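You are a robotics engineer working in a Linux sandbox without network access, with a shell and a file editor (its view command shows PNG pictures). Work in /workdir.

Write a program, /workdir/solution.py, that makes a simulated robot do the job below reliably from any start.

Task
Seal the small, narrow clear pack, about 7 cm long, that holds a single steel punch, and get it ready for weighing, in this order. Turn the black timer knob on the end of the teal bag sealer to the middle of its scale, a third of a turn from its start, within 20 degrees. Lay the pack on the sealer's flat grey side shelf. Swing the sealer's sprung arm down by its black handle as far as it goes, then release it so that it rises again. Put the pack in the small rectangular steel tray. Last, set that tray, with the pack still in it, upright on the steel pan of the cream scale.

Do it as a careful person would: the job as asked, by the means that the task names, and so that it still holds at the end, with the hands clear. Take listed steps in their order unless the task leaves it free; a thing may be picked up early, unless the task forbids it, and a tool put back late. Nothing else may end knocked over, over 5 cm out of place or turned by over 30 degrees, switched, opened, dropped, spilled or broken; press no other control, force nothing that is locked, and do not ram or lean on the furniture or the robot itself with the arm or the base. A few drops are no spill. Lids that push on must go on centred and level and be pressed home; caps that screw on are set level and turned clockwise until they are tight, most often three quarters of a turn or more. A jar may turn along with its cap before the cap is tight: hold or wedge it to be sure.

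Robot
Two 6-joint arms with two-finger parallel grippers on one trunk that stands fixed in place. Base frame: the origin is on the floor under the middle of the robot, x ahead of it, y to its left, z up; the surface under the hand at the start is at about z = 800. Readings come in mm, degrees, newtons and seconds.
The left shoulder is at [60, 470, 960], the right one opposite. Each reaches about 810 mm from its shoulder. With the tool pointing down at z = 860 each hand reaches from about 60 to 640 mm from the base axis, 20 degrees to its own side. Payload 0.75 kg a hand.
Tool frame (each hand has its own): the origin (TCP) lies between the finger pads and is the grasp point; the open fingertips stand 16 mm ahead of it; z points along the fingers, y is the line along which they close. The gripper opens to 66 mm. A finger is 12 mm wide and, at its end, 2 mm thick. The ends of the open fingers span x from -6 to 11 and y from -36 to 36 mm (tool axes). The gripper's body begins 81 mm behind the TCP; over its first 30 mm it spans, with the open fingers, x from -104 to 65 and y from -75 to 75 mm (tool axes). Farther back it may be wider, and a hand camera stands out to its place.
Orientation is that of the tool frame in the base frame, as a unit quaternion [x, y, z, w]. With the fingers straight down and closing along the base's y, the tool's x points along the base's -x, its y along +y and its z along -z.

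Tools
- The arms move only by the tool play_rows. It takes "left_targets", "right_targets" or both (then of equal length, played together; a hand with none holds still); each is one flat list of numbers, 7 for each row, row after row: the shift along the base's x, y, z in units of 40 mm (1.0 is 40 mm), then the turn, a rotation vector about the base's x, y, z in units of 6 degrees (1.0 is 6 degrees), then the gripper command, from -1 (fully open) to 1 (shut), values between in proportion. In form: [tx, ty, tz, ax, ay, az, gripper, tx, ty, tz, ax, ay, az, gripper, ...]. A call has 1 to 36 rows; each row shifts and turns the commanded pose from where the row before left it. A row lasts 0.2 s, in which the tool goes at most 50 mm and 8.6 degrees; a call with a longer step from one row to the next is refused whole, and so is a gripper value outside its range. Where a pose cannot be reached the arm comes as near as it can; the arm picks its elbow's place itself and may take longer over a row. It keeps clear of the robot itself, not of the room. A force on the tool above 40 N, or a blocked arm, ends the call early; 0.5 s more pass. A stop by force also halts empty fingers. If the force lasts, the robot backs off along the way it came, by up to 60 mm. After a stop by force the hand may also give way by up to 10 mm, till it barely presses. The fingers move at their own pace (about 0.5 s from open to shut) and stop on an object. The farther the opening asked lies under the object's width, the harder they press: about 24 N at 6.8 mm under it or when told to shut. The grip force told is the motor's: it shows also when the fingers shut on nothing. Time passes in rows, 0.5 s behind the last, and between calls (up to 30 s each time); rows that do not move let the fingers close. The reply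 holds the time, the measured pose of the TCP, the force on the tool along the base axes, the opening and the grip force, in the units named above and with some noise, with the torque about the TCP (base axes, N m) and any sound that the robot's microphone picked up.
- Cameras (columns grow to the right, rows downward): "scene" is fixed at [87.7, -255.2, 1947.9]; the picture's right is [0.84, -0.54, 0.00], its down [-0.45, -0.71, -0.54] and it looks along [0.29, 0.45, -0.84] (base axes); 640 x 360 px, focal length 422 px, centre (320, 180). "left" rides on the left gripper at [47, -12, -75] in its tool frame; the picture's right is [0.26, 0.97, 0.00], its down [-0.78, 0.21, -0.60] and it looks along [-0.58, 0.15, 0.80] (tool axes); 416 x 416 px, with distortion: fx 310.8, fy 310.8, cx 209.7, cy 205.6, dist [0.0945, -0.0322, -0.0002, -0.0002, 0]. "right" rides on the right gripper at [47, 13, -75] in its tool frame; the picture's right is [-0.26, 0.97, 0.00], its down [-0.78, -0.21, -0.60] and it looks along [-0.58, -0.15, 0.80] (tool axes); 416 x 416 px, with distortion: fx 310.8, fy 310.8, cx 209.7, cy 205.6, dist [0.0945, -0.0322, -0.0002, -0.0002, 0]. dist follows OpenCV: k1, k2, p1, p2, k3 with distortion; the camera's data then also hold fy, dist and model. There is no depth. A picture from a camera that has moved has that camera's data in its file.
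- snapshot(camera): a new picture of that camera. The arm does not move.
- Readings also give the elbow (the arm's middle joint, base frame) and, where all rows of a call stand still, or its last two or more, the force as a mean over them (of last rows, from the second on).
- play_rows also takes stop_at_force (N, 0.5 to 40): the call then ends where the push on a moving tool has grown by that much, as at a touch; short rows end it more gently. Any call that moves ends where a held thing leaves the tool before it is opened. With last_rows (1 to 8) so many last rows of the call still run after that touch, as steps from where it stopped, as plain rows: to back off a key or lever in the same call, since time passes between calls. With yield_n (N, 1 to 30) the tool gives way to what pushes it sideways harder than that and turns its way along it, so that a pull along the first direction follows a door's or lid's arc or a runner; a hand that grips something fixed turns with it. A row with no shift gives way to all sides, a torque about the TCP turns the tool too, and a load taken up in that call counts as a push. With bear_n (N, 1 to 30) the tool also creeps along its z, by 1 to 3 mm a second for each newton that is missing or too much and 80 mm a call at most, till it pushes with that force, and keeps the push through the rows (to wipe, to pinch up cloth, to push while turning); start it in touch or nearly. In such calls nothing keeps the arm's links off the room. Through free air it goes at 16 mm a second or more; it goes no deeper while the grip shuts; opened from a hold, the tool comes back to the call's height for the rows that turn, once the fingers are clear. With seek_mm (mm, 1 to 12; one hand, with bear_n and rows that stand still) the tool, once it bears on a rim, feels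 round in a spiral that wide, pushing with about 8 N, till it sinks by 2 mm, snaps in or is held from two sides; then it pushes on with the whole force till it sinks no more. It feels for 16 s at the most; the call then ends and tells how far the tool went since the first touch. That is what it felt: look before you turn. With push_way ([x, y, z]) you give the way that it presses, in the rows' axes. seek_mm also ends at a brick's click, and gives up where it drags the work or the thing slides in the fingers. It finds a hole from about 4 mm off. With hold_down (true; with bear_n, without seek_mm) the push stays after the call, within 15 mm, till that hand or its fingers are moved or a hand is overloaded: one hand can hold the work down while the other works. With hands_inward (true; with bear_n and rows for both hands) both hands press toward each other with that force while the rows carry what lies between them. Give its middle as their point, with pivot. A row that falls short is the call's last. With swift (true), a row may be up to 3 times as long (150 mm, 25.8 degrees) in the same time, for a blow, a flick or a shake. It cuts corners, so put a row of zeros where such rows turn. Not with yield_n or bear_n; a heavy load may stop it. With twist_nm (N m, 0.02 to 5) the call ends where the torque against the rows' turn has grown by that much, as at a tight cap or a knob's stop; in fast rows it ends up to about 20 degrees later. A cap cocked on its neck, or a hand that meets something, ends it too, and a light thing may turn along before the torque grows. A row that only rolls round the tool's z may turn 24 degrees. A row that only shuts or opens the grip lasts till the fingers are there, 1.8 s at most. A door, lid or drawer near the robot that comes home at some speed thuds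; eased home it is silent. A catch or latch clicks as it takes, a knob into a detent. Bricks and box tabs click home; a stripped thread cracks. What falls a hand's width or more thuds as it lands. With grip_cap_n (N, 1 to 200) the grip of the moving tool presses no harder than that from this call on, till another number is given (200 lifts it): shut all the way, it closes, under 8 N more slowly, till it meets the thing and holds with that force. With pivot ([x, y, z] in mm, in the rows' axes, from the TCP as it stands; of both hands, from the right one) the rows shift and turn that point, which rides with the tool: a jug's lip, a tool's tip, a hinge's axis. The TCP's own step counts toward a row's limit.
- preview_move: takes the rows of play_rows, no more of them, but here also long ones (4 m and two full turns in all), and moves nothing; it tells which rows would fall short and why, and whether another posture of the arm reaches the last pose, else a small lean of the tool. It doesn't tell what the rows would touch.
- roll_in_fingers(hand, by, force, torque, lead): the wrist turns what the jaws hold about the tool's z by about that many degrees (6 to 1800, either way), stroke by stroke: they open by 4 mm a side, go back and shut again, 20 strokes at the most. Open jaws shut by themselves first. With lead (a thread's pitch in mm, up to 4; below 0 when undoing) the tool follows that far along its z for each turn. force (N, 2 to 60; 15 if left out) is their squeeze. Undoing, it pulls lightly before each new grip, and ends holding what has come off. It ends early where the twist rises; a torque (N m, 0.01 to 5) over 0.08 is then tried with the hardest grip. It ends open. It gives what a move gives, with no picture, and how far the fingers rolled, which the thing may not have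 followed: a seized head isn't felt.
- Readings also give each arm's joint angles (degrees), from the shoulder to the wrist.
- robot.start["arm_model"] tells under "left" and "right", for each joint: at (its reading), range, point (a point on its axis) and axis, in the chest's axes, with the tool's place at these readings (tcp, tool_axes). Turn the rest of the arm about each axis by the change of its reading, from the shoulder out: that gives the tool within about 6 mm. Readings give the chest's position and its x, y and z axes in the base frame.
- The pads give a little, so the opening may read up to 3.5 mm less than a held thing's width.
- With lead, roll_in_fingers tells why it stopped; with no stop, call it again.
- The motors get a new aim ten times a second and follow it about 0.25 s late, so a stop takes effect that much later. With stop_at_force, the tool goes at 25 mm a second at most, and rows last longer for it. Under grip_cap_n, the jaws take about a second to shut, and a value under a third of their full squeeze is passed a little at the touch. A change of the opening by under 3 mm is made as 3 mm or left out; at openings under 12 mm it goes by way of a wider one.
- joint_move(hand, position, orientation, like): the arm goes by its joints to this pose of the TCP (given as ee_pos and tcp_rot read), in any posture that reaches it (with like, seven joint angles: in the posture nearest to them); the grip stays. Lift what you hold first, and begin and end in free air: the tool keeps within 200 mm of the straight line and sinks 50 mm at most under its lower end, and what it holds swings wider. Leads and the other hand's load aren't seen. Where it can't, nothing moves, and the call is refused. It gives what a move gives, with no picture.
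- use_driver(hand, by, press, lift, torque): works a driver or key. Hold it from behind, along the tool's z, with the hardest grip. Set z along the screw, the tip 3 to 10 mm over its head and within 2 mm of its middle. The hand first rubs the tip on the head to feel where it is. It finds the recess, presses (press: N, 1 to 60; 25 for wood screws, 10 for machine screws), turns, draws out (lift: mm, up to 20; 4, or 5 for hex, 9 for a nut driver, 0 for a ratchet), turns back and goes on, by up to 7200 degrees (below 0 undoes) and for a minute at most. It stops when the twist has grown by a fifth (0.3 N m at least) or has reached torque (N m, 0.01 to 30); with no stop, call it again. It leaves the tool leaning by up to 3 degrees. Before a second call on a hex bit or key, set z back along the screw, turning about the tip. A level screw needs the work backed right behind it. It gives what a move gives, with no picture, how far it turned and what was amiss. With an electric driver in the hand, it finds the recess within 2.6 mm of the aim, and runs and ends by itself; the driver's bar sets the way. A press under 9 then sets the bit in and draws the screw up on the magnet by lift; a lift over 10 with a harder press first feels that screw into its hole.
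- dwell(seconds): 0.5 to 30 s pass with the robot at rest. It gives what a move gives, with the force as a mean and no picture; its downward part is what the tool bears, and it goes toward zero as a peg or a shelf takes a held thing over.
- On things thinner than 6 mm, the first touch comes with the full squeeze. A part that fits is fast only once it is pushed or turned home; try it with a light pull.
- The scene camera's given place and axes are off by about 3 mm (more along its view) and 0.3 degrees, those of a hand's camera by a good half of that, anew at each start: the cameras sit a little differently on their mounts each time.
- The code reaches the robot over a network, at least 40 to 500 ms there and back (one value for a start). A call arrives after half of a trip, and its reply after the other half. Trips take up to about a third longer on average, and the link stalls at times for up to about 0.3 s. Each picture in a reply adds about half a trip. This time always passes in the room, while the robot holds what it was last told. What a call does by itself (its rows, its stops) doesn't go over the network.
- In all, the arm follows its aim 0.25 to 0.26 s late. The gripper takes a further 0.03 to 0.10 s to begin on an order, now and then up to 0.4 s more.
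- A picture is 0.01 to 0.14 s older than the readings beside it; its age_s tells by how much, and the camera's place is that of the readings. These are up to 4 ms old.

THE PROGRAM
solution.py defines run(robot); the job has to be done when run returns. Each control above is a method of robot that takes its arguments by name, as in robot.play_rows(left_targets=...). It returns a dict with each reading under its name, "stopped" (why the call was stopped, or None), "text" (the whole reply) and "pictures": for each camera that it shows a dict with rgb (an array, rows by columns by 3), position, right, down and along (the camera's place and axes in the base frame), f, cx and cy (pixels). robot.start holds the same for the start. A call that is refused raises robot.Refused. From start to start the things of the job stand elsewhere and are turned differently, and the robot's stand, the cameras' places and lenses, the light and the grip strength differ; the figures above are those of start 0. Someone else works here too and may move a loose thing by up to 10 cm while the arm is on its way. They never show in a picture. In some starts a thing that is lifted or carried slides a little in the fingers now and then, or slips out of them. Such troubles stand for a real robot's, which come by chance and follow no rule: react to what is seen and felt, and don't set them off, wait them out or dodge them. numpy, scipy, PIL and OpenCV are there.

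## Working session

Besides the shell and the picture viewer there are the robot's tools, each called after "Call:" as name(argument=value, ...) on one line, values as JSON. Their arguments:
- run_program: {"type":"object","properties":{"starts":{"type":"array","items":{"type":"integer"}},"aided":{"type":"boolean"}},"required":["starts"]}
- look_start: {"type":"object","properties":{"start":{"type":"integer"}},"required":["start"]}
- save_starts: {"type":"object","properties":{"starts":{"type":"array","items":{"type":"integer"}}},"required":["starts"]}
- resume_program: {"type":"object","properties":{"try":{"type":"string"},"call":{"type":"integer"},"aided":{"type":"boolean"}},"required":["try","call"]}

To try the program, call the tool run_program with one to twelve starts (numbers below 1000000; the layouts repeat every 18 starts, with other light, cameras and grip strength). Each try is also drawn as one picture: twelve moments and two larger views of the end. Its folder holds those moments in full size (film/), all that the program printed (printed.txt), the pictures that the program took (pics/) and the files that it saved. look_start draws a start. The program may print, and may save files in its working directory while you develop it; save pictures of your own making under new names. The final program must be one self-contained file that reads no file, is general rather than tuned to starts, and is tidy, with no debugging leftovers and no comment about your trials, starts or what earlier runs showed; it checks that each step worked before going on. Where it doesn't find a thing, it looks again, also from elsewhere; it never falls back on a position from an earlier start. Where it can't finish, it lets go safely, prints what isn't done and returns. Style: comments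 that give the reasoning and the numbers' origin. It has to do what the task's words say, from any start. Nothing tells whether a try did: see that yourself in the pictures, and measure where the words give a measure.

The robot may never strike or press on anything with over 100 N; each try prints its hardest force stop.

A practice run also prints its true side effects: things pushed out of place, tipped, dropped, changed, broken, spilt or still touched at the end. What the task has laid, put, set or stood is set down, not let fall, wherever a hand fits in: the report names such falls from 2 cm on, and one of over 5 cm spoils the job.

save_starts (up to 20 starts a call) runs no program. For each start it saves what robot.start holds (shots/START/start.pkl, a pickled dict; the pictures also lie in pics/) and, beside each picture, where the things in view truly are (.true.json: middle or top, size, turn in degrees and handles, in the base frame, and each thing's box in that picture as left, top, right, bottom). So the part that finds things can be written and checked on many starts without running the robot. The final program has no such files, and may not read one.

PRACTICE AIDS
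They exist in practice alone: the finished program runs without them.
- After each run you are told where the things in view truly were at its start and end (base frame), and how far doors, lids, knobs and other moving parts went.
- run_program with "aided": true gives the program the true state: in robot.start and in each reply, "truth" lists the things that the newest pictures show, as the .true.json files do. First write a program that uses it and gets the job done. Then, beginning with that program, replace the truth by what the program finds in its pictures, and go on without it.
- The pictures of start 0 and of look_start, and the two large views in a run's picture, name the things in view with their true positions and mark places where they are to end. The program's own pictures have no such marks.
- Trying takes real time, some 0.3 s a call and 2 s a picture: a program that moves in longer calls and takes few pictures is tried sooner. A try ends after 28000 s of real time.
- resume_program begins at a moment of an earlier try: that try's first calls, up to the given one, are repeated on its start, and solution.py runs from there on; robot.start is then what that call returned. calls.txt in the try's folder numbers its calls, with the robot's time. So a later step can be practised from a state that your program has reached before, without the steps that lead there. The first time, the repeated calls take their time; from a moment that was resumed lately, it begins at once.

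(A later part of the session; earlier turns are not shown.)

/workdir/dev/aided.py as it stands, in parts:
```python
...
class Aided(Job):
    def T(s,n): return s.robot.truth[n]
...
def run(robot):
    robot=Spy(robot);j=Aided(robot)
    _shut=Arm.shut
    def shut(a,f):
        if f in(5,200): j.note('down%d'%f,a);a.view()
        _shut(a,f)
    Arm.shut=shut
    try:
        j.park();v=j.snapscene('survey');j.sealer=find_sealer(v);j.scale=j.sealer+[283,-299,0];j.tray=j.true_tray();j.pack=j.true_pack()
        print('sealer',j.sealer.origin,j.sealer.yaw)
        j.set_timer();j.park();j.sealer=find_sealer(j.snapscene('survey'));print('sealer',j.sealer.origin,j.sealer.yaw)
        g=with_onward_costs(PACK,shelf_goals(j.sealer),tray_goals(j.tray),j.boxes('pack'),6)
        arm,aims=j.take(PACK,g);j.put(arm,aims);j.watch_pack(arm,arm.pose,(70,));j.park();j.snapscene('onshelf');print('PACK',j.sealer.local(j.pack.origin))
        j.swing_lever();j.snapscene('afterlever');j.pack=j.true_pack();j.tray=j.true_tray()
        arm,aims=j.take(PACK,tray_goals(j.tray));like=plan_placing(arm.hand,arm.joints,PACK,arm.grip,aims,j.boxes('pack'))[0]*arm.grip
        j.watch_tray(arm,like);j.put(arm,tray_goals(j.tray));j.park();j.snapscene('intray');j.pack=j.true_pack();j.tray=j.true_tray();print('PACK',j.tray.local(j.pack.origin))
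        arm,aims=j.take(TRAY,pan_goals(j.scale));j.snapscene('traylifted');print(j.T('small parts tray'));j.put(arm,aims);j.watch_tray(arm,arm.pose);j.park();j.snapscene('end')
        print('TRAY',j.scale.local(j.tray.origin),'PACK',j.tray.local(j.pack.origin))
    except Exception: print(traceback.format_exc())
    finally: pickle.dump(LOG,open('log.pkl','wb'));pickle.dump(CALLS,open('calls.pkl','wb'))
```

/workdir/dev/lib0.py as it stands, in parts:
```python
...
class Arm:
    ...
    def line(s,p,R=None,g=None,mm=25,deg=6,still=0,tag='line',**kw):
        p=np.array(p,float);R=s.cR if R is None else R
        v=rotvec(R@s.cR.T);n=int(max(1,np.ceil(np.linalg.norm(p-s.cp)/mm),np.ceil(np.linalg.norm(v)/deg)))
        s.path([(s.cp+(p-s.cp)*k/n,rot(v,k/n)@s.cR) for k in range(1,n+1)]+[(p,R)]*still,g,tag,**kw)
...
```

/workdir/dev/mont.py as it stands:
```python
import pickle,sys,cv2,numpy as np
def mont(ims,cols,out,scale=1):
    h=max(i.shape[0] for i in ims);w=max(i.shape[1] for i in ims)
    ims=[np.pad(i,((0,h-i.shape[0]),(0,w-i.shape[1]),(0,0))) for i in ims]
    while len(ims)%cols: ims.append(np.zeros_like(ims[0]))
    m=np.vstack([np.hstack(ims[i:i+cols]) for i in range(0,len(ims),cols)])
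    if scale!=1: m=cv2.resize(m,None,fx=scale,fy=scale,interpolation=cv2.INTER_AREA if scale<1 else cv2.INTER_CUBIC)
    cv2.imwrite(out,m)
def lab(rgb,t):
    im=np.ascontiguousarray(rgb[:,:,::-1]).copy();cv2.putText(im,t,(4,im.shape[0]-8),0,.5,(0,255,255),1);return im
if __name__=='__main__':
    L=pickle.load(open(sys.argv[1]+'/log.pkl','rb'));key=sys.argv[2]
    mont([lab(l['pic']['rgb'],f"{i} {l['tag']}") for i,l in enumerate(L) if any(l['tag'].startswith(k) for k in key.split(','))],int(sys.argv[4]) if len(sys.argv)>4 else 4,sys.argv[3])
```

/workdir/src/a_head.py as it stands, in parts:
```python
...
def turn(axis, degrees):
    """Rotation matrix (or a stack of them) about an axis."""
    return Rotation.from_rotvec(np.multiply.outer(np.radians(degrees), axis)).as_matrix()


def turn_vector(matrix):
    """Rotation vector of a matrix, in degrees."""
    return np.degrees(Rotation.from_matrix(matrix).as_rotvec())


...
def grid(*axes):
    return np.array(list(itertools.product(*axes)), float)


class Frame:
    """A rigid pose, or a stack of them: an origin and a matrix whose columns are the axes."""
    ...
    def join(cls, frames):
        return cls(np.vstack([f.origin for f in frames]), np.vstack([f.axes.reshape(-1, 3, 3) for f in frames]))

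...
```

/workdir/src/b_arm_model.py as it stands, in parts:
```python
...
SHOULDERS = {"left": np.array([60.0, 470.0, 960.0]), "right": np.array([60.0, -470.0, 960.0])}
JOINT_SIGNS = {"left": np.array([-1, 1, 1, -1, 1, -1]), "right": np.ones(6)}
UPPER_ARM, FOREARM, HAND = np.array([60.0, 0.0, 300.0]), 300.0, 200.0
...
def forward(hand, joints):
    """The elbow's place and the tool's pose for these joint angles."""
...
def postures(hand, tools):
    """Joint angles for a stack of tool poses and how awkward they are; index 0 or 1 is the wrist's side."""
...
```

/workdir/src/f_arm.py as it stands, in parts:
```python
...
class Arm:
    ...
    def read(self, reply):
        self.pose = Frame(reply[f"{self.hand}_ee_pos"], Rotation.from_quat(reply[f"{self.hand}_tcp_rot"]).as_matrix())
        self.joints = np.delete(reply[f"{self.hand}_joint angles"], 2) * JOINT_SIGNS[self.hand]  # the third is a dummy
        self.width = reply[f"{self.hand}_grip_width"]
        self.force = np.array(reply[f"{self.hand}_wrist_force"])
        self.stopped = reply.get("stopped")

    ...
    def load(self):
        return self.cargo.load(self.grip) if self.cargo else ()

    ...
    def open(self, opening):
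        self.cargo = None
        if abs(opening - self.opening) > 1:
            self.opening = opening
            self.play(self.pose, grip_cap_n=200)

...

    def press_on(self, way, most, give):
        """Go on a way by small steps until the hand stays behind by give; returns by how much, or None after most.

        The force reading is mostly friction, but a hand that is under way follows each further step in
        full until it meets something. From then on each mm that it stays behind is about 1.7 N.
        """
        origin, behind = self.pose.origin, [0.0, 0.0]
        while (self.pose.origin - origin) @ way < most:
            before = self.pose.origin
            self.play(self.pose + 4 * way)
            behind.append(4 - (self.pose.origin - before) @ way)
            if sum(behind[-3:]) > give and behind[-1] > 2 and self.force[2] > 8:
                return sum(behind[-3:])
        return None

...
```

View /workdir/pics/m.png

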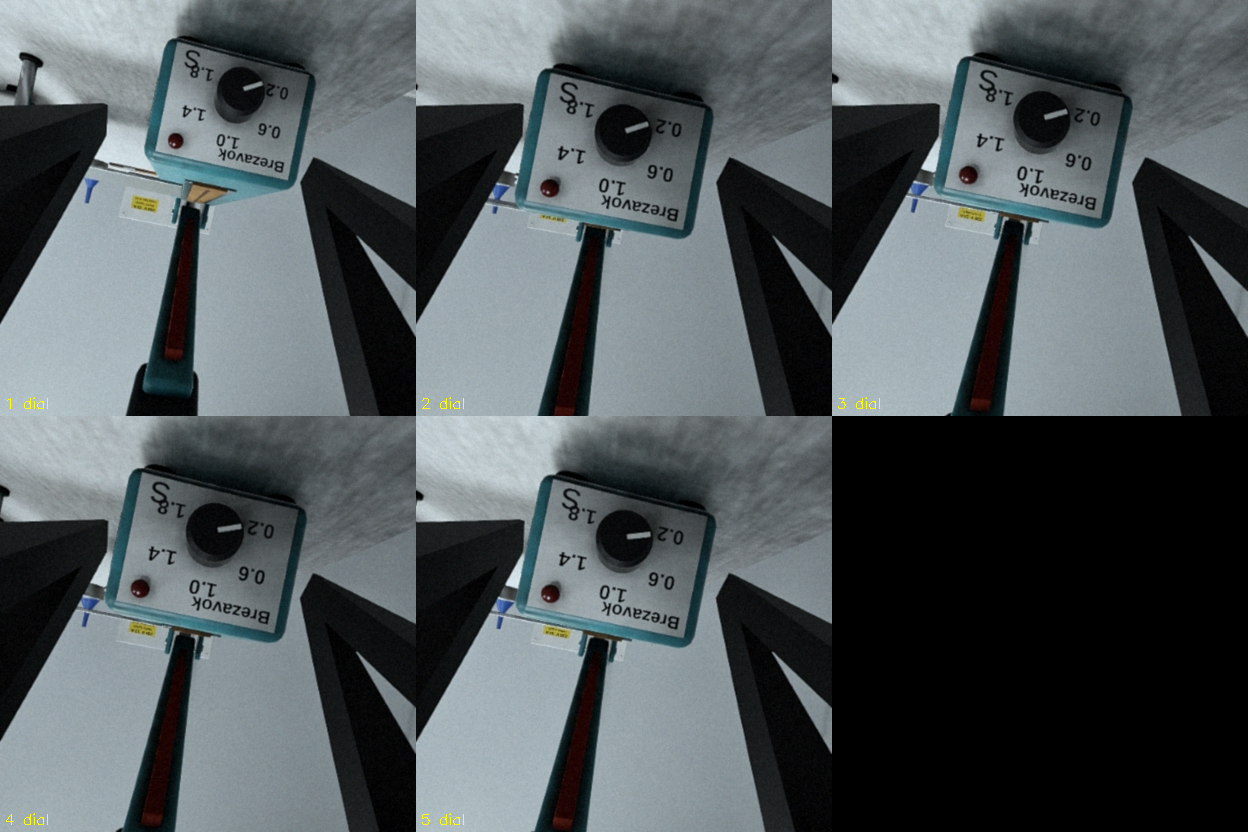

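```bash
cd /workdir && cat > dev/lag.py <<'E'
exec(open('/workdir/dev/util.py').read())
def series(run):
    C=pickle.load(open(run+'/calls.pkl','rb'));cmd={};out=[]
    for n,name,h,kw,r,who in C:
        q=np.delete(r[h+'_joint angles'],2)*JOINT_SIGNS[h]
        meas=Frame(r[h+'_ee_pos'],Rotation.from_quat(r[h+'_tcp_rot']).as_matrix())
        if name=='joint_move': cmd[h]=Frame(kw['position'],Rotation.from_quat(kw['orientation']).as_matrix())
        elif name=='play_rows':
            c=cmd[h]
            for row in np.reshape(kw[h+'_targets'],(-1,7)): c=Frame(c.origin+40*row[:3],turn(6*row[3:6],1)@c.axes)
            cmd[h]=c
        if r['stopped']: cmd[h]=meas
        side=int(q[4]<0);qc=postures(h,Frame.join([cmd[h]]))[0][side,0];qm=postures(h,Frame.join([meas]))[0][side,0]
        J=np.zeros((6,6));t0=forward(h,q)[1]
        for i in range(6):
            t=forward(h,q+0.01*np.eye(6)[i])[1];J[:3,i]=(t.origin-t0.origin)/1000/np.radians(.01);J[3:,i]=np.radians(turn_vector(t.axes@t0.axes.T))/np.radians(.01)
        tau=J.T@np.r_[r[h+'_wrist_force'],r[h+'_wrist_torque']]
        out.append(dict(n=n,name=name,h=h,who=who,q=q,qm=qm,qc=qc,tau=tau,f=np.array(r[h+'_wrist_force']),pos=meas.origin,cpos=cmd[h].origin))
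    return out
if __name__=='__main__':
    S=series(sys.argv[1]);a,b=map(int,sys.argv[2:4]);np.set_printoptions(formatter={'float':lambda x:f'{x:5.1f}'});p=None
    for s in S:
        if p and a<=s['n']<=b: print(s['n'],s['h'][0],s['name'][:4],s['who'][0][:6].ljust(6),'dq',s['qm']-p['qm'],'lag',s['qc']-s['qm'],'tau',-s['tau'],'z%.1f'%s['pos'][2],'chk%.1f'%np.abs(s['q']-s['qm']).max())
        p=s
E
python3 dev/lag.py runs/009_start6 42 155
```

```text
43 l play reach  dq [ -3.8  -5.8   2.5  -4.7  -1.9   4.1] lag [ -0.4  -1.8   0.2   0.2  -0.5  -0.3] tau [  1.3  -1.8   2.5  -0.8  -2.2  -0.0] z881.4 chk0.1
44 l join go     dq [ -0.2 -12.9 -34.3  -0.3  -0.4  -0.2] lag [  0.1  -2.0  -0.8   0.3   0.3   0.1] tau [  0.6  -4.0  -3.2   1.0  -0.4  -0.0] z1187.1 chk0.2
45 l join go     dq [ 22.8  -3.7  -3.3  30.8  51.5 -13.2] lag [  0.2  -2.0  -1.0   3.4   0.3  -3.0] tau [  1.6  -2.3  -1.5  -0.0  -0.6   0.0] z1267.1 chk1.4
46 l join go     dq [ 23.1  -3.8  -3.7  37.0  51.8 -19.1] lag [  0.0  -1.8  -0.7   0.3  -0.1  -0.3] tau [  0.2  -3.7  -2.7  -0.4  -0.1   0.0] z1188.3 chk0.1
47 l join go     dq [ 22.7  -4.2  -3.4  34.1  51.0 -16.4] lag [  0.2  -1.3  -0.8   0.1   0.4  -0.3] tau [  0.3  -2.3  -1.4   0.3   1.2  -0.1] z1146.2 chk0.1
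49 r join go     dq [ 58.9  61.8 -36.5 -17.5 -35.0  62.4] lag [  0.1  -0.6  -0.5  -0.4  -0.8   0.3] tau [  1.3  -3.8  -7.5  -0.6  -5.6  -0.0] z895.0 chk0.2
51 r join go     dq [ -0.4   2.0  -0.1  -0.2  -2.4   0.0] lag [ -0.1  -0.6  -0.1  -0.3  -0.8   0.4] tau [  1.1  -0.8  -3.9  -0.2  -3.6  -0.0] z876.6 chk0.2
53 r join go     dq [  3.6   2.0  13.5 -40.2 -17.2  32.3] lag [  0.1  -0.5   0.4  -0.7  -0.6   0.4] tau [ -0.5   3.4   3.2   0.9   0.6  -0.0] z850.4 chk0.2
54 r play open   dq [  0.0   0.0   0.1  -0.2  -0.1   0.2] lag [  0.1  -0.6   0.3  -0.5  -0.5   0.3] tau [  0.0   3.4   3.0   0.9   0.4  -0.0] z849.9 chk0.1
55 r play reach  dq [  0.1   0.0   0.4  -0.5  -0.5   0.0] lag [  0.2  -1.1   0.2  -0.5  -0.4   0.5] tau [ -1.3   2.2   3.6   0.9   1.6  -0.0] z848.4 chk0.2
56 r play reach  dq [  0.0  -0.0   0.2   0.0  -0.2   0.4] lag [  0.2  -1.6  -0.2  -0.5  -0.0   0.3] tau [  0.0  -0.5   0.0   0.1   0.1   0.1] z847.2 chk0.2
57 r play reach  dq [  0.1   0.1  -0.0  -0.3   0.1   0.3] lag [  0.1  -2.1  -0.6  -0.2   0.1  -0.3] tau [  1.2  -1.9  -1.8  -0.6  -0.3  -0.0] z847.5 chk0.2
58 r play reach  dq [  0.0  -0.1  -0.1   0.3   0.2  -0.5] lag [ -0.1  -2.5  -0.9  -0.2   0.1  -0.3] tau [  0.3  -3.9  -2.8  -0.8  -0.3   0.1] z849.1 chk0.3
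59 r play lower  dq [ -0.0   0.0  -0.1  -0.9  -0.1   1.1] lag [ -0.2  -1.9  -0.6  -0.3  -0.5   0.2] tau [  1.0  -2.1  -3.0  -0.9  -1.8  -0.0] z851.2 chk0.3
60 r play lower  dq [ -0.2   0.1  -0.2  -0.5  -1.3   1.4] lag [ -0.1  -0.5  -0.0  -0.5  -0.3   0.4] tau [ -1.4   3.0   2.6   0.6   0.6  -0.0] z852.5 chk0.1
61 r play lower  dq [ -0.0   2.1   0.3  -1.0  -0.2   1.2] lag [ -0.0  -0.4   0.1  -0.2  -0.1   0.1] tau [ -0.9   3.3   3.1   0.9   0.9   0.0] z830.2 chk0.1
62 r play press_ dq [ -0.1   0.4   0.2  -0.4  -0.2   0.6] lag [  0.0  -0.4  -0.0  -0.2  -0.2  -0.0] tau [ -0.9   3.8   3.2   0.9   0.5  -0.0] z826.0 chk0.2
63 r play press_ dq [  0.0   0.4  -0.0  -0.3  -0.2   0.4] lag [  0.0  -0.3  -0.0  -0.2  -0.2   0.0] tau [ -0.2   3.7   2.8   0.9   0.1  -0.0] z822.6 chk0.2
64 r play press_ dq [  0.0   0.4  -0.1  -0.3   0.1   0.1] lag [  0.0  -0.2   0.0  -0.2  -0.5   0.5] tau [  0.2   2.6   0.1   0.1  -1.4   0.0] z819.6 chk0.1
65 r play press_ dq [  0.0   0.3   0.2  -0.7  -0.3   0.7] lag [  0.0  -0.1  -0.2   0.2  -0.4   0.2] tau [  1.1   3.9   0.5   0.5  -1.9   0.1] z816.9 chk0.2
66 r play press_ dq [ -0.0   0.3  -0.0  -0.4  -0.1   0.2] lag [  0.0   0.1  -0.2   0.2  -0.5   0.5] tau [  1.8   3.8  -0.2   0.4  -2.5   0.1] z814.6 chk0.1
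67 r play press_ dq [ -0.0   0.3   0.0  -0.5  -0.1   0.4] lag [  0.1   0.2  -0.3   0.5  -0.5   0.6] tau [  2.1   4.5  -0.4   0.4  -3.1   0.1] z812.0 chk0.3
68 r play press_ dq [ -0.0   0.2  -0.2  -0.3  -0.2   0.4] lag [  0.1   0.4  -0.2   0.5  -0.5   0.6] tau [  1.1   5.8   1.3   0.9  -2.2   0.2] z811.0 chk0.1
69 r play lower  dq [  0.0   0.0   0.1   0.1  -0.0  -0.2] lag [  0.1  -0.4  -0.2   0.9  -0.2   0.0] tau [  0.9   3.0   0.3   0.5  -1.2   0.2] z810.2 chk0.2
71 r play shut   dq [ -0.4  -0.0  -0.1   0.3   0.2  -0.4] lag [  0.5  -0.4  -0.1   0.6  -0.3   0.5] tau [  2.8   3.8   0.1   0.5  -1.8   0.1] z810.7 chk0.2
72 r play shut   dq [  0.0  -0.0  -0.0   0.0   0.0  -0.0] lag [  0.5  -0.3  -0.0   0.6  -0.4   0.5] tau [  2.4   3.5   0.3   0.7  -1.6   0.2] z810.9 chk0.2
73 r play shut   dq [  0.0  -0.0   0.0   0.0   0.0  -0.0] lag [  0.5  -0.3  -0.0   0.6  -0.4   0.5] tau [  2.3   3.4   0.2   0.6  -1.6   0.2] z811.0 chk0.2
74 r play reach  dq [  1.1  -1.7   0.0   5.1   1.9  -4.7] lag [  0.0  -3.1  -0.2  -0.1  -0.1  -0.0] tau [ -1.5  -3.5   1.0  -0.0   2.5   0.0] z818.6 chk0.3
75 r play reach  dq [ -0.3  -2.4  -0.1  -0.2   0.0  -0.7] lag [ -0.1  -3.1  -0.8  -0.4   0.2  -0.2] tau [  0.6  -4.9  -3.3  -1.2  -0.0  -0.1] z845.1 chk0.2
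76 r play reach  dq [ -0.0  -5.7  -6.6   6.6   7.1 -12.2] lag [ -0.1  -3.3  -0.4  -0.2  -0.1  -0.0] tau [  0.5  -5.4  -3.7  -1.2  -0.3  -0.0] z931.0 chk0.1
77 r play reach  dq [ -4.4  -0.2  -1.3  10.8 -18.0 -23.9] lag [ -0.3  -2.3  -0.6   0.2  -1.0  -0.5] tau [  1.0  -4.2  -4.7  -0.6  -2.4   0.0] z935.8 chk0.2
78 r play reach  dq [ -5.4   7.7 -14.9  32.6  -8.3 -47.0] lag [ -0.2  -0.4  -1.5   0.8   0.1  -0.6] tau [  0.4  -2.6  -6.2  -0.1  -4.5  -0.0] z945.5 chk0.3
79 r play reach  dq [  0.0   1.1  -0.2  -2.2  -0.2   1.3] lag [  0.2  -0.4  -0.9  -0.2   0.2   0.3] tau [  1.8  -0.2  -2.7   0.1  -2.1  -0.1] z934.7 chk0.5
80 r play reach  dq [  0.5   0.5  -0.3  -1.4   0.7   1.6] lag [ -0.0  -0.7  -0.2   0.4  -0.3  -0.3] tau [  0.9   0.9  -1.0   0.0  -1.0  -0.0] z929.8 chk0.2
81 r play lower  dq [ -0.0   0.3   1.1   0.4  -1.4  -0.2] lag [ -0.2  -0.9   0.7  -0.1  -1.2  -0.0] tau [ -0.9   3.6   3.4   0.0   1.5   0.0] z920.8 chk0.3
82 r play lower  dq [ -0.2   0.4   1.4  -0.2  -2.0  -0.1] lag [ -0.1  -0.9   0.8  -0.8  -1.2   0.9] tau [  0.6   3.4   3.2   0.1   1.3  -0.1] z910.0 chk0.3
83 r play lower  dq [  0.0   0.3   0.7  -1.6  -0.8   1.8] lag [ -0.0  -0.8   0.7  -0.5  -1.2   0.5] tau [  0.2   4.0   3.6   0.1   1.4  -0.0] z903.7 chk0.5
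84 r play press_ dq [ -0.0   0.3   0.1  -0.2  -0.5   0.2] lag [  0.0  -0.9   0.9  -0.5  -1.2   0.6] tau [ -0.3   3.3   3.3   0.1   1.4  -0.1] z899.7 chk0.4
85 r play press_ dq [  0.0   0.2   0.7  -0.4  -0.8   0.5] lag [ -0.0  -0.8   0.5  -0.4  -0.9   0.4] tau [ -0.0   4.4   4.1   0.1   1.7  -0.1] z893.9 chk0.4
86 r play press_ dq [ -0.1   0.2   0.1   0.2  -0.4  -0.3] lag [  0.1  -0.8   0.6  -0.8  -1.0   1.0] tau [ -0.8   4.5   4.0  -0.0   1.6  -0.1] z891.4 chk0.4
87 r play press_ dq [  0.0   0.2   0.1  -0.6  -0.4   0.6] lag [  0.0  -0.7   0.8  -0.5  -1.1   0.7] tau [  0.3   4.9   4.5   0.2   1.8  -0.0] z889.9 chk0.3
88 r play press_ dq [  0.0   0.0   0.4  -0.6  -0.8   0.5] lag [ -0.0  -0.5   0.6  -0.3  -0.7   0.5] tau [ -0.3   5.6   5.7   0.2   2.6  -0.0] z888.2 chk0.2
89 r play press_ dq [ -0.0  -0.0   0.2  -0.1  -0.4  -0.1] lag [  0.0  -0.1   0.6  -0.5  -0.8   0.9] tau [  0.1   6.2   4.9   0.2   1.8   0.0] z888.3 chk0.1
90 r play lower  dq [  0.0   0.0  -0.1   0.1   0.5  -0.0] lag [ -0.0  -0.9   0.1   0.1  -0.1   0.2] tau [ -0.1   0.9  -1.3   0.1  -0.9   0.1] z887.3 chk0.3
91 r play open   dq [  0.0  -0.1   0.1   0.6  -0.0  -0.2] lag [ -0.1  -0.8  -0.0  -0.5  -0.0   0.4] tau [ -1.1   2.8   3.3   0.1   1.5   0.1] z887.0 chk0.3
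92 r play reach  dq [  0.0  -0.4  -3.4   1.9   6.8  -2.3] lag [ -0.1  -3.1  -1.1   0.6   0.2  -0.7] tau [ -0.4  -5.7  -3.9  -0.2  -1.3   0.0] z901.2 chk0.3
93 r play reach  dq [ -0.0  -1.5  -2.7   1.6   1.1  -1.6] lag [ -0.1  -3.3  -0.5   0.1  -0.1  -0.3] tau [ -0.4  -6.5  -4.6  -0.2  -1.6   0.0] z937.3 chk0.3
94 r play open   dq [  0.0   0.0  -0.2  -0.2   0.1   0.1] lag [ -0.1  -3.3  -0.3   0.4  -0.3  -0.3] tau [ -0.2  -5.5  -3.2  -0.3  -0.8  -0.1] z938.6 chk0.3
95 r join go     dq [  0.0  -7.1   0.1   0.3   0.2  -0.1] lag [ -0.1  -2.8  -0.2  -0.1  -0.2  -0.1] tau [ -1.6   0.2   4.4  -0.1   3.6   0.0] z1027.2 chk0.3
96 r join go     dq [  0.6  -2.2  21.9   2.5   5.2  -0.8] lag [  0.0  -3.1   0.5   0.4  -0.1  -0.3] tau [ -0.5  -0.8   5.0   0.1   4.1   0.0] z874.9 chk0.2
98 r join go     dq [ -0.0  -7.0   0.3   0.4   0.2  -0.2] lag [ -0.0  -2.8  -0.4  -0.2  -0.3   0.0] tau [ -0.4  -2.0   1.6  -0.1   1.5  -0.0] z950.8 chk0.1
99 r join go     dq [-53.2 -53.4  24.4   7.9  67.7 -13.1] lag [ -0.2  -1.1   0.0  -0.0   0.6  -0.3] tau [ -0.3   0.5   4.1  -0.2   2.6  -0.0] z1151.3 chk0.1
101 l join go     dq [-35.4  40.6 -40.9   5.6  -6.9 -33.6] lag [ -0.3  -0.4  -0.5   0.3  -0.7  -0.5] tau [ -0.6  -2.7  -6.3   0.1  -5.0  -0.0] z1104.5 chk0.1
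103 l play shut   dq [ -0.3   0.2   0.1   0.4  -0.9  -0.4] lag [  0.0  -0.5  -0.5  -0.1   0.3  -0.1] tau [ -0.8   1.1   0.9  -0.3   0.2  -0.0] z1103.2 chk0.1
104 l play shut   dq [ -0.0  -0.0   0.0   0.0  -0.0  -0.0] lag [  0.0  -0.5  -0.6  -0.1   0.3  -0.1] tau [ -0.3   1.2   0.7  -0.1  -0.1  -0.0] z1103.0 chk0.1
105 l play reach  dq [ -0.8  -2.7   9.2  -0.0  -5.2  -1.4] lag [ -0.1  -2.6   0.3  -0.2  -0.4  -0.4] tau [  0.3   1.5   6.1  -0.2   4.6  -0.0] z1077.7 chk0.1
106 l play reach  dq [ -0.1  -1.9   0.7  -0.3  -0.5  -0.3] lag [ -0.2  -2.6   0.2   0.1  -0.5  -0.4] tau [  0.2   1.3   5.7  -0.3   4.4  -0.0] z1089.9 chk0.1
107 l play swing_ dq [ -1.9  -5.9  15.7   0.6 -10.5  -3.2] lag [ -0.3  -2.1   0.4   0.1  -0.4  -0.0] tau [ -0.5   1.4   6.5  -0.5   4.3   0.0] z1053.5 chk0.1
108 l play swing_ dq [ -1.3  -1.7  11.3   0.3  -9.1  -1.9] lag [ -0.3  -1.7   0.8   0.1  -0.6  -0.1] tau [ -0.5   2.7   6.8  -0.5   3.5   0.0] z1007.0 chk0.1
109 l play swing_ dq [ -0.6  -0.1   6.1   0.3  -6.2  -1.5] lag [ -0.3  -0.9   0.3   0.1  -0.1  -0.0] tau [ -0.3   3.2   6.1  -0.5   2.6  -0.0] z976.2 chk0.1
110 l play swing_ dq [ -0.2  -0.0   1.6   0.2  -1.8  -0.5] lag [ -0.2   0.4   0.1  -0.0  -0.0   0.1] tau [ -0.3   4.5   4.6  -0.4   0.9  -0.0] z968.4 chk0.1
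111 l play press_ dq [ -0.0  -0.0   0.6   0.0  -0.7   0.0] lag [ -0.2   0.6  -0.1   0.0   0.0   0.0] tau [ -1.2   5.0   4.6  -0.7   0.6   0.0] z965.6 chk0.2
112 l play press_ dq [ -0.1   0.2   0.4   0.1  -0.5  -0.2] lag [ -0.1   0.6   0.1  -0.1  -0.2   0.1] tau [ -0.4   4.6   3.4  -0.4  -0.0  -0.1] z962.3 chk0.2
113 l play press_ dq [  0.0   0.2   0.4  -0.1  -0.7  -0.0] lag [ -0.1   0.6   0.2   0.0  -0.2   0.1] tau [ -0.4   5.1   3.6  -0.3  -0.1  -0.0] z958.8 chk0.1
114 l play press_ dq [ -0.0   0.1   0.6   0.0  -0.7  -0.1] lag [ -0.1   0.7   0.1   0.0  -0.2   0.1] tau [ -0.3   5.7   4.2  -0.4   0.1  -0.1] z954.9 chk0.2
115 l play press_ dq [ -0.0   0.3   0.4   0.1  -0.7  -0.1] lag [ -0.1   0.6   0.1  -0.0  -0.2   0.1] tau [ -0.2   5.1   4.1  -0.3   0.2  -0.1] z950.6 chk0.2
116 l play press_ dq [  0.0   0.2   0.5  -0.1  -0.7  -0.0] lag [ -0.1   0.7   0.1   0.1  -0.1   0.1] tau [ -0.6   5.7   4.2  -0.5   0.1  -0.0] z947.0 chk0.1
117 l play press_ dq [ -0.0   0.4   0.2   0.1  -0.4  -0.1] lag [ -0.1   0.6   0.3   0.1  -0.4   0.1] tau [ -0.0   5.5   4.1  -0.2   0.2  -0.0] z943.2 chk0.2
118 l play press_ dq [  0.0   0.3   0.3   0.0  -0.7   0.0] lag [ -0.1   0.5   0.4   0.1  -0.4  -0.0] tau [  0.1   5.8   4.1  -0.1  -0.0   0.0] z939.1 chk0.1
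119 l play press_ dq [ -0.1  -0.1   0.4   0.2  -0.6  -0.1] lag [ -0.0   1.0   0.4  -0.0  -0.5  -0.1] tau [  0.4   9.6   7.9  -0.3   0.9  -0.1] z938.3 chk0.2
120 l play press_ dq [ -0.0  -0.1   0.2   0.1  -0.5  -0.1] lag [  0.0   1.3   0.6  -0.1  -0.7  -0.1] tau [  0.4  11.0   8.4  -0.4   0.6  -0.1] z938.2 chk0.1
121 l play press_ dq [ -0.1  -0.0   0.1   0.4  -0.4  -0.1] lag [  0.1   1.6   0.9  -0.4  -0.9  -0.1] tau [  0.7  12.9  10.0  -0.4   0.9  -0.1] z938.1 chk0.1
122 l play swing_ dq [  3.0   2.6 -25.1  -2.5  26.0   5.8] lag [  0.1   0.3  -0.8   0.2   0.3   0.2] tau [ -0.0   0.1  -4.2   0.1  -3.3   0.0] z1045.1 chk0.1
123 l play reach  dq [  2.0   8.2 -24.2   0.1  14.6   3.8] lag [  0.2   0.0  -1.2   0.4   0.3   0.3] tau [ -0.2  -2.6  -6.2   0.3  -4.7   0.0] z1105.7 chk0.2
124 l join go     dq [ 35.2 -40.5  41.3  -5.5   7.7  33.6] lag [  0.3  -1.4   0.1  -0.1   0.3   0.3] tau [  0.3  -0.1   3.8   0.2   2.7   0.1] z1150.5 chk0.2
126 r join go     dq [ 54.6  59.4 -37.6  -6.5 -55.4  11.3] lag [  0.1  -0.4  -1.0  -0.2  -0.5   0.4] tau [ -0.4  -3.0  -6.9  -0.4  -5.2  -0.0] z949.3 chk0.3
128 r join go     dq [  0.0   4.1  -4.0  -0.1  -0.1   0.0] lag [ -0.1  -0.4  -0.9   0.0  -0.4   0.1] tau [  0.5  -2.6  -6.6  -0.1  -5.2   0.0] z931.5 chk0.2
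130 r join go     dq [ -0.3   8.0  -5.7  -4.3 -16.7   3.2] lag [ -0.1  -0.5  -0.8  -0.7  -0.8   0.6] tau [  1.7  -1.7  -5.6  -0.0  -4.6  -0.1] z915.1 chk0.2
131 r play open   dq [ -0.0   0.1  -0.2  -0.2  -0.3   0.2] lag [ -0.1  -0.6  -0.6  -0.6  -0.5   0.5] tau [  0.9  -1.7  -5.6  -0.0  -4.3   0.0] z916.2 chk0.1
132 r play reach  dq [ -0.0  -0.1  -0.6  -1.3  -0.4   1.0] lag [ -0.1  -1.0  -0.7   0.2  -0.6  -0.1] tau [  0.7  -1.5  -5.1  -0.0  -4.2   0.1] z923.7 chk0.4
133 r play reach  dq [  0.0   0.1  -0.3   1.0  -0.1  -0.6] lag [ -0.1  -1.5  -0.5  -0.1  -0.5  -0.1] tau [ -0.6  -2.5  -3.7  -0.2  -2.6   0.0] z924.8 chk0.3
134 r play reach  dq [ -0.2  -0.1   0.1   0.4  -0.1  -0.4] lag [  0.0  -2.0  -0.4  -0.7  -0.3   0.3] tau [ -0.1  -1.9  -1.6  -0.1  -0.8  -0.0] z925.2 chk0.4
135 r play reach  dq [  0.1  -0.0  -0.0  -1.2  -0.0   0.4] lag [  0.1  -2.4  -0.2  -0.1  -0.1   0.3] tau [ -0.2  -1.3   1.4  -0.0   1.7  -0.0] z925.8 chk0.4
136 r play lower  dq [  0.0  -0.1   1.7  -0.2  -1.6   0.7] lag [  0.1  -2.4  -0.2  -0.1  -0.2   0.4] tau [ -0.4   1.5   5.1   0.1   3.7  -0.1] z918.2 chk0.6
137 r play lower  dq [  0.0   0.1   0.6  -0.0  -1.0   0.6] lag [  0.2  -2.2   0.1  -0.4  -0.5   0.3] tau [ -0.7   2.2   5.1   0.0   3.3  -0.0] z914.8 chk0.2
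138 r play lower  dq [  0.0  -0.0   1.4  -0.7  -1.7   0.5] lag [  0.2  -1.5  -0.4  -0.3   0.0   0.1] tau [ -0.8   2.3   4.2  -0.0   2.5  -0.1] z909.2 chk0.2
139 r play press_ dq [  0.0  -0.0   0.2  -0.4  -0.5   0.2] lag [  0.1  -1.3  -0.2  -0.2  -0.0   0.2] tau [  0.0   3.4   4.4   0.2   2.3  -0.0] z909.2 chk0.3
140 r play press_ dq [ -0.0   0.0   0.2  -0.1  -0.2   0.2] lag [  0.1  -1.1  -0.1  -0.3  -0.4   0.3] tau [  0.4   3.2   4.1   0.2   2.1  -0.0] z907.6 chk0.2
141 r play press_ dq [  0.0  -0.0   0.6  -0.4  -0.7   0.4] lag [  0.1  -0.8  -0.3  -0.1  -0.3   0.2] tau [ -0.7   3.4   4.1   0.0   2.0  -0.0] z905.2 chk0.3
142 r play press_ dq [  0.0   0.0  -0.0  -0.1  -0.1   0.3] lag [  0.1  -0.6   0.1  -0.2  -0.7   0.2] tau [  0.3   3.2   2.5   0.1   0.8  -0.1] z905.5 chk0.2
143 r play press_ dq [  0.0   0.0   0.5  -0.5  -0.7   0.5] lag [  0.0  -0.4  -0.1  -0.0  -0.5  -0.0] tau [  0.2   3.8   3.4   0.1   1.4  -0.1] z903.9 chk0.2
144 r play press_ dq [ -0.0   0.3   0.2  -0.2  -0.5   0.2] lag [  0.1  -0.4  -0.0  -0.1  -0.6   0.0] tau [  0.0   4.0   3.3   0.1   1.2  -0.0] z900.1 chk0.4
145 r play press_ dq [ -0.0   0.2   0.2  -0.2  -0.7   0.2] lag [  0.1  -0.4   0.0  -0.2  -0.4   0.2] tau [  0.4   3.7   3.4   0.2   1.3   0.0] z897.0 chk0.4
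146 r play press_ dq [ -0.0   0.3   0.2  -0.1  -0.5  -0.0] lag [  0.1  -0.4   0.1  -0.4  -0.4   0.5] tau [ -0.0   4.9   4.2   0.2   1.6  -0.0] z893.6 chk0.3
147 r play press_ dq [  0.0   0.1   0.4  -0.5  -0.6   0.3] lag [  0.1  -0.2  -0.0  -0.2  -0.3   0.5] tau [ -0.3   6.0   5.1   0.2   2.0  -0.0] z891.5 chk0.2
148 r play press_ dq [  0.1   0.1   0.1  -0.4  -0.5   0.4] lag [  0.0  -0.0   0.1  -0.2  -0.3   0.5] tau [  0.6   4.9   2.9   0.3   0.6   0.0] z890.3 chk0.3
149 r play press_ dq [ -0.0   0.2   0.2  -0.4  -0.6   0.2] lag [  0.1   0.0   0.1  -0.1  -0.2   0.6] tau [ -0.1   5.5   2.8   0.2   0.4   0.1] z887.9 chk0.4
150 r play press_ dq [  0.0   0.1  -0.0  -0.6  -0.3   0.6] lag [  0.0   0.2   0.3   0.2  -0.4   0.4] tau [  0.1   6.6   5.0   0.4   1.8   0.1] z887.4 chk0.3
151 r play lower  dq [ -0.0  -0.0   0.2   0.4   0.1  -0.4] lag [  0.0  -0.4  -0.3   0.5   0.6   0.0] tau [ -0.3   3.7   3.0   0.3   1.5   0.2] z886.3 chk0.4
153 r play shut   dq [ -0.6  -0.0   0.1  -0.3  -0.1  -0.1] lag [  0.6  -0.4  -0.4   0.8   0.7   0.1] tau [  1.6   4.7   5.4   0.5   2.6   0.1] z886.2 chk0.4
154 r play shut   dq [  0.0   0.0  -0.1  -0.2   0.1   0.2] lag [  0.6  -0.4  -0.3   1.0   0.5  -0.0] tau [  1.0   4.7   5.3   0.4   2.5   0.0] z886.2 chk0.3
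155 r play reach  dq [  0.9   0.0  -5.5   5.9  10.2  -4.6] lag [  0.1  -1.8  -1.1  -0.1   0.3   0.2] tau [  0.9  -5.1  -6.0  -0.1  -3.3   0.0] z900.4 chk0.3
```

```bash
cd /workdir && cat > dev/t.py <<'E'
exec(open('/workdir/dev/lag.py').read().split("if __name__")[0])
import matplotlib;matplotlib.use('Agg');import matplotlib.pyplot as plt
fig,ax=plt.subplots(2,3,figsize=(16,10));ax=ax.ravel()
for ri,run in enumerate(sorted(glob.glob('runs/009*'))):
    S=series(run);last={}
    for s in S:
        p=last.get(s['h']);last[s['h']]=s
        if p is None or s['who'][0] in('set_timer','swing_lever','shut','open','press_on') : continue
        el,t=forward(s['h'],s['q']);d=np.array([np.cos(np.radians(s['q'][0])),np.sin(np.radians(s['q'][0])),0]);sh=SHOULDERS[s['h']]
        w=t([0,0,-HAND]);c=t([0,0,-120]);
        x=[0,((el-sh)@d+(w-sh)@d+(c-sh)@d)/3,((w-el)@d+(c-el)@d)/2,(t.origin-w)@np.cross(Z,(w-el)/300),(t.origin-w)@d,0]
        x[0]=x[1];x[5]=s['q'][4]
        dq=s['q']-p['q'];lag=s['qc']-s['qm']
        for j in range(6):
            if abs(dq[j])>(0.8 if j<3 else 2): ax[j].plot(x[j],lag[j],'^' if dq[j]>0 else 'v',color='C%d'%(2*ri+(s['h']=='left')),mfc='none' if dq[j]<0 else None,ms=5)
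for a in ax: a.grid();a.set_ylim(-3.8 if a is ax[1] else -2,1 if a is ax[1] else 2)
plt.tight_layout();plt.savefig('pics/m.png',dpi=80)
E
python3 dev/t.py
```

```text
Traceback (most recent call last):
  File "/workdir/dev/t.py", line 2, in <module>
    import matplotlib;matplotlib.use('Agg');import matplotlib.pyplot as plt
    ^^^^^^^^^^^^^^^^^
ModuleNotFoundError: No module named 'matplotlib'
```

```bash
cd /workdir && cat > dev/plot.py <<'E'
import numpy as np,cv2
COL=[(200,0,0),(0,140,255),(0,160,0),(0,0,220),(160,0,160),(60,90,140),(160,160,0),(90,90,90),(0,200,200),(255,120,200)]
def scatter(pts,title='',ylim=None,xlim=None,W=520,H=420):
    im=np.full((H,W,3),255,np.uint8);P=np.array([p[:2] for p in pts],float)
    x0,x1=xlim or (P[:,0].min(),P[:,0].max());y0,y1=ylim or (P[:,1].min(),P[:,1].max())
    f=lambda x,y:(int(40+(W-50)*(x-x0)/(x1-x0)),int(H-25-(H-40)*(y-y0)/(y1-y0)))
    def ticks(a,b):
        st=10**np.floor(np.log10((b-a)/4));st*=[m for m in(1,2,5,10) if (b-a)/(st*m)<11][0];return np.arange(np.ceil(a/st)*st,b+1e-9,st)
    for x in ticks(x0,x1): cv2.line(im,f(x,y0),f(x,y1),(225,)*3);cv2.putText(im,'%g'%round(x,4),(f(x,y0)[0]-10,H-8),0,.35,0)
    for y in ticks(y0,y1): cv2.line(im,f(x0,y),f(x1,y),(225,)*3);cv2.putText(im,'%g'%round(y,4),(2,f(x0,y)[1]+3),0,.35,0)
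    for p in pts: cv2.circle(im,f(*p[:2]),3,COL[p[2]%10] if len(p)>2 else 0,-1 if len(p)<4 or p[3] else 1,cv2.LINE_AA)
    cv2.putText(im,title,(50,14),0,.5,0);return im
E
cat > dev/t.py <<'E'
exec(open('/workdir/dev/lag.py').read().split("if __name__")[0])
from plot import scatter
P=[[] for _ in range(6)]
for ri,run in enumerate(sorted(glob.glob('runs/009*'))):
    S=series(run);last={}
    for s in S:
        p=last.get(s['h']);last[s['h']]=s
        if p is None or s['who'][0] in('set_timer','swing_lever','shut','open','press_on') : continue
        el,t=forward(s['h'],s['q']);d=np.array([np.cos(np.radians(s['q'][0])),np.sin(np.radians(s['q'][0])),0]);sh=SHOULDERS[s['h']]
        w=t([0,0,-HAND]);c=t([0,0,-120]);
        x=[0,((el-sh)@d+(w-sh)@d+(c-sh)@d)/3,((w-el)@d+(c-el)@d)/2,(t.origin-w)@np.cross(Z,(w-el)/300),(t.origin-w)@d,0]
        x[0]=x[1];x[5]=s['q'][4]
        dq=s['q']-p['q'];lag=s['qc']-s['qm']
        for j in range(6):
            if abs(dq[j])>(0.8 if j<3 else 2): P[j].append((x[j],lag[j],2*ri+(s['h']=='left'),dq[j]>0))
mont([scatter(P[j],'j%d'%(j+1),(-3.8,1) if j==1 else (-2,2)) for j in range(6)],3,'pics/m.png')
E
python3 dev/t.py
```

```text
(no output)
```

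View /workdir/pics/m.png

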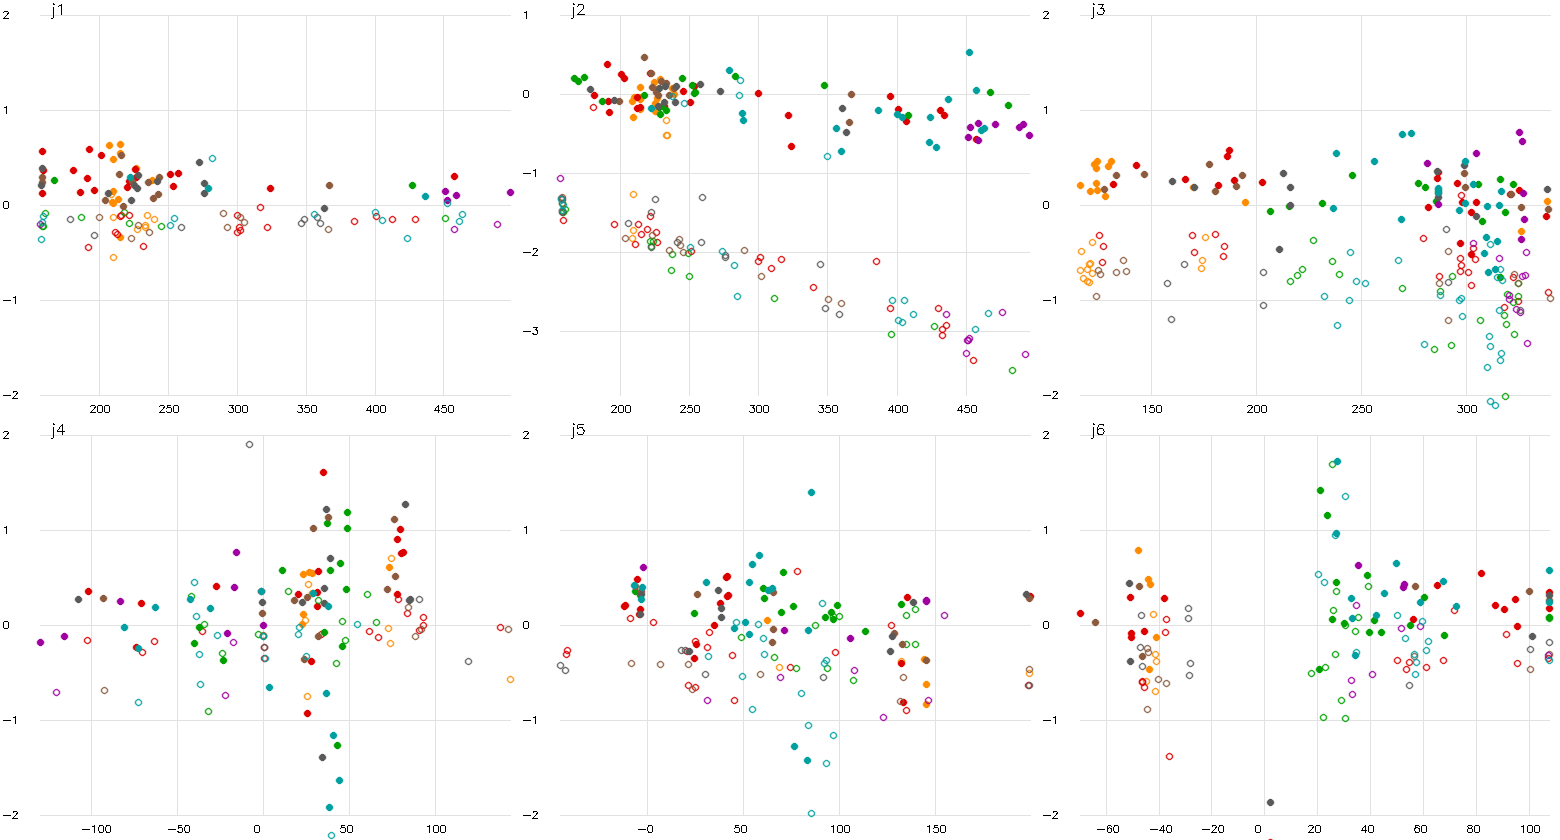

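```bash
cd /workdir && grep -E "PACK|TRAY" runs/009_start6/printed.txt; python3 dev/mont.py runs/009_start6 pack,down pics/m.png 4; python3 dev/mont.py runs/009_start5 pack,down,tray pics/m2.png 4
```

```text
PACK [140.  -95.7  75. ]
    arm,aims=j.take(PACK,tray_goals(j.tray));like=plan_placing(arm.hand,arm.joints,PACK,arm.grip,aims,j.boxes('pack'))[0]*arm.grip
```

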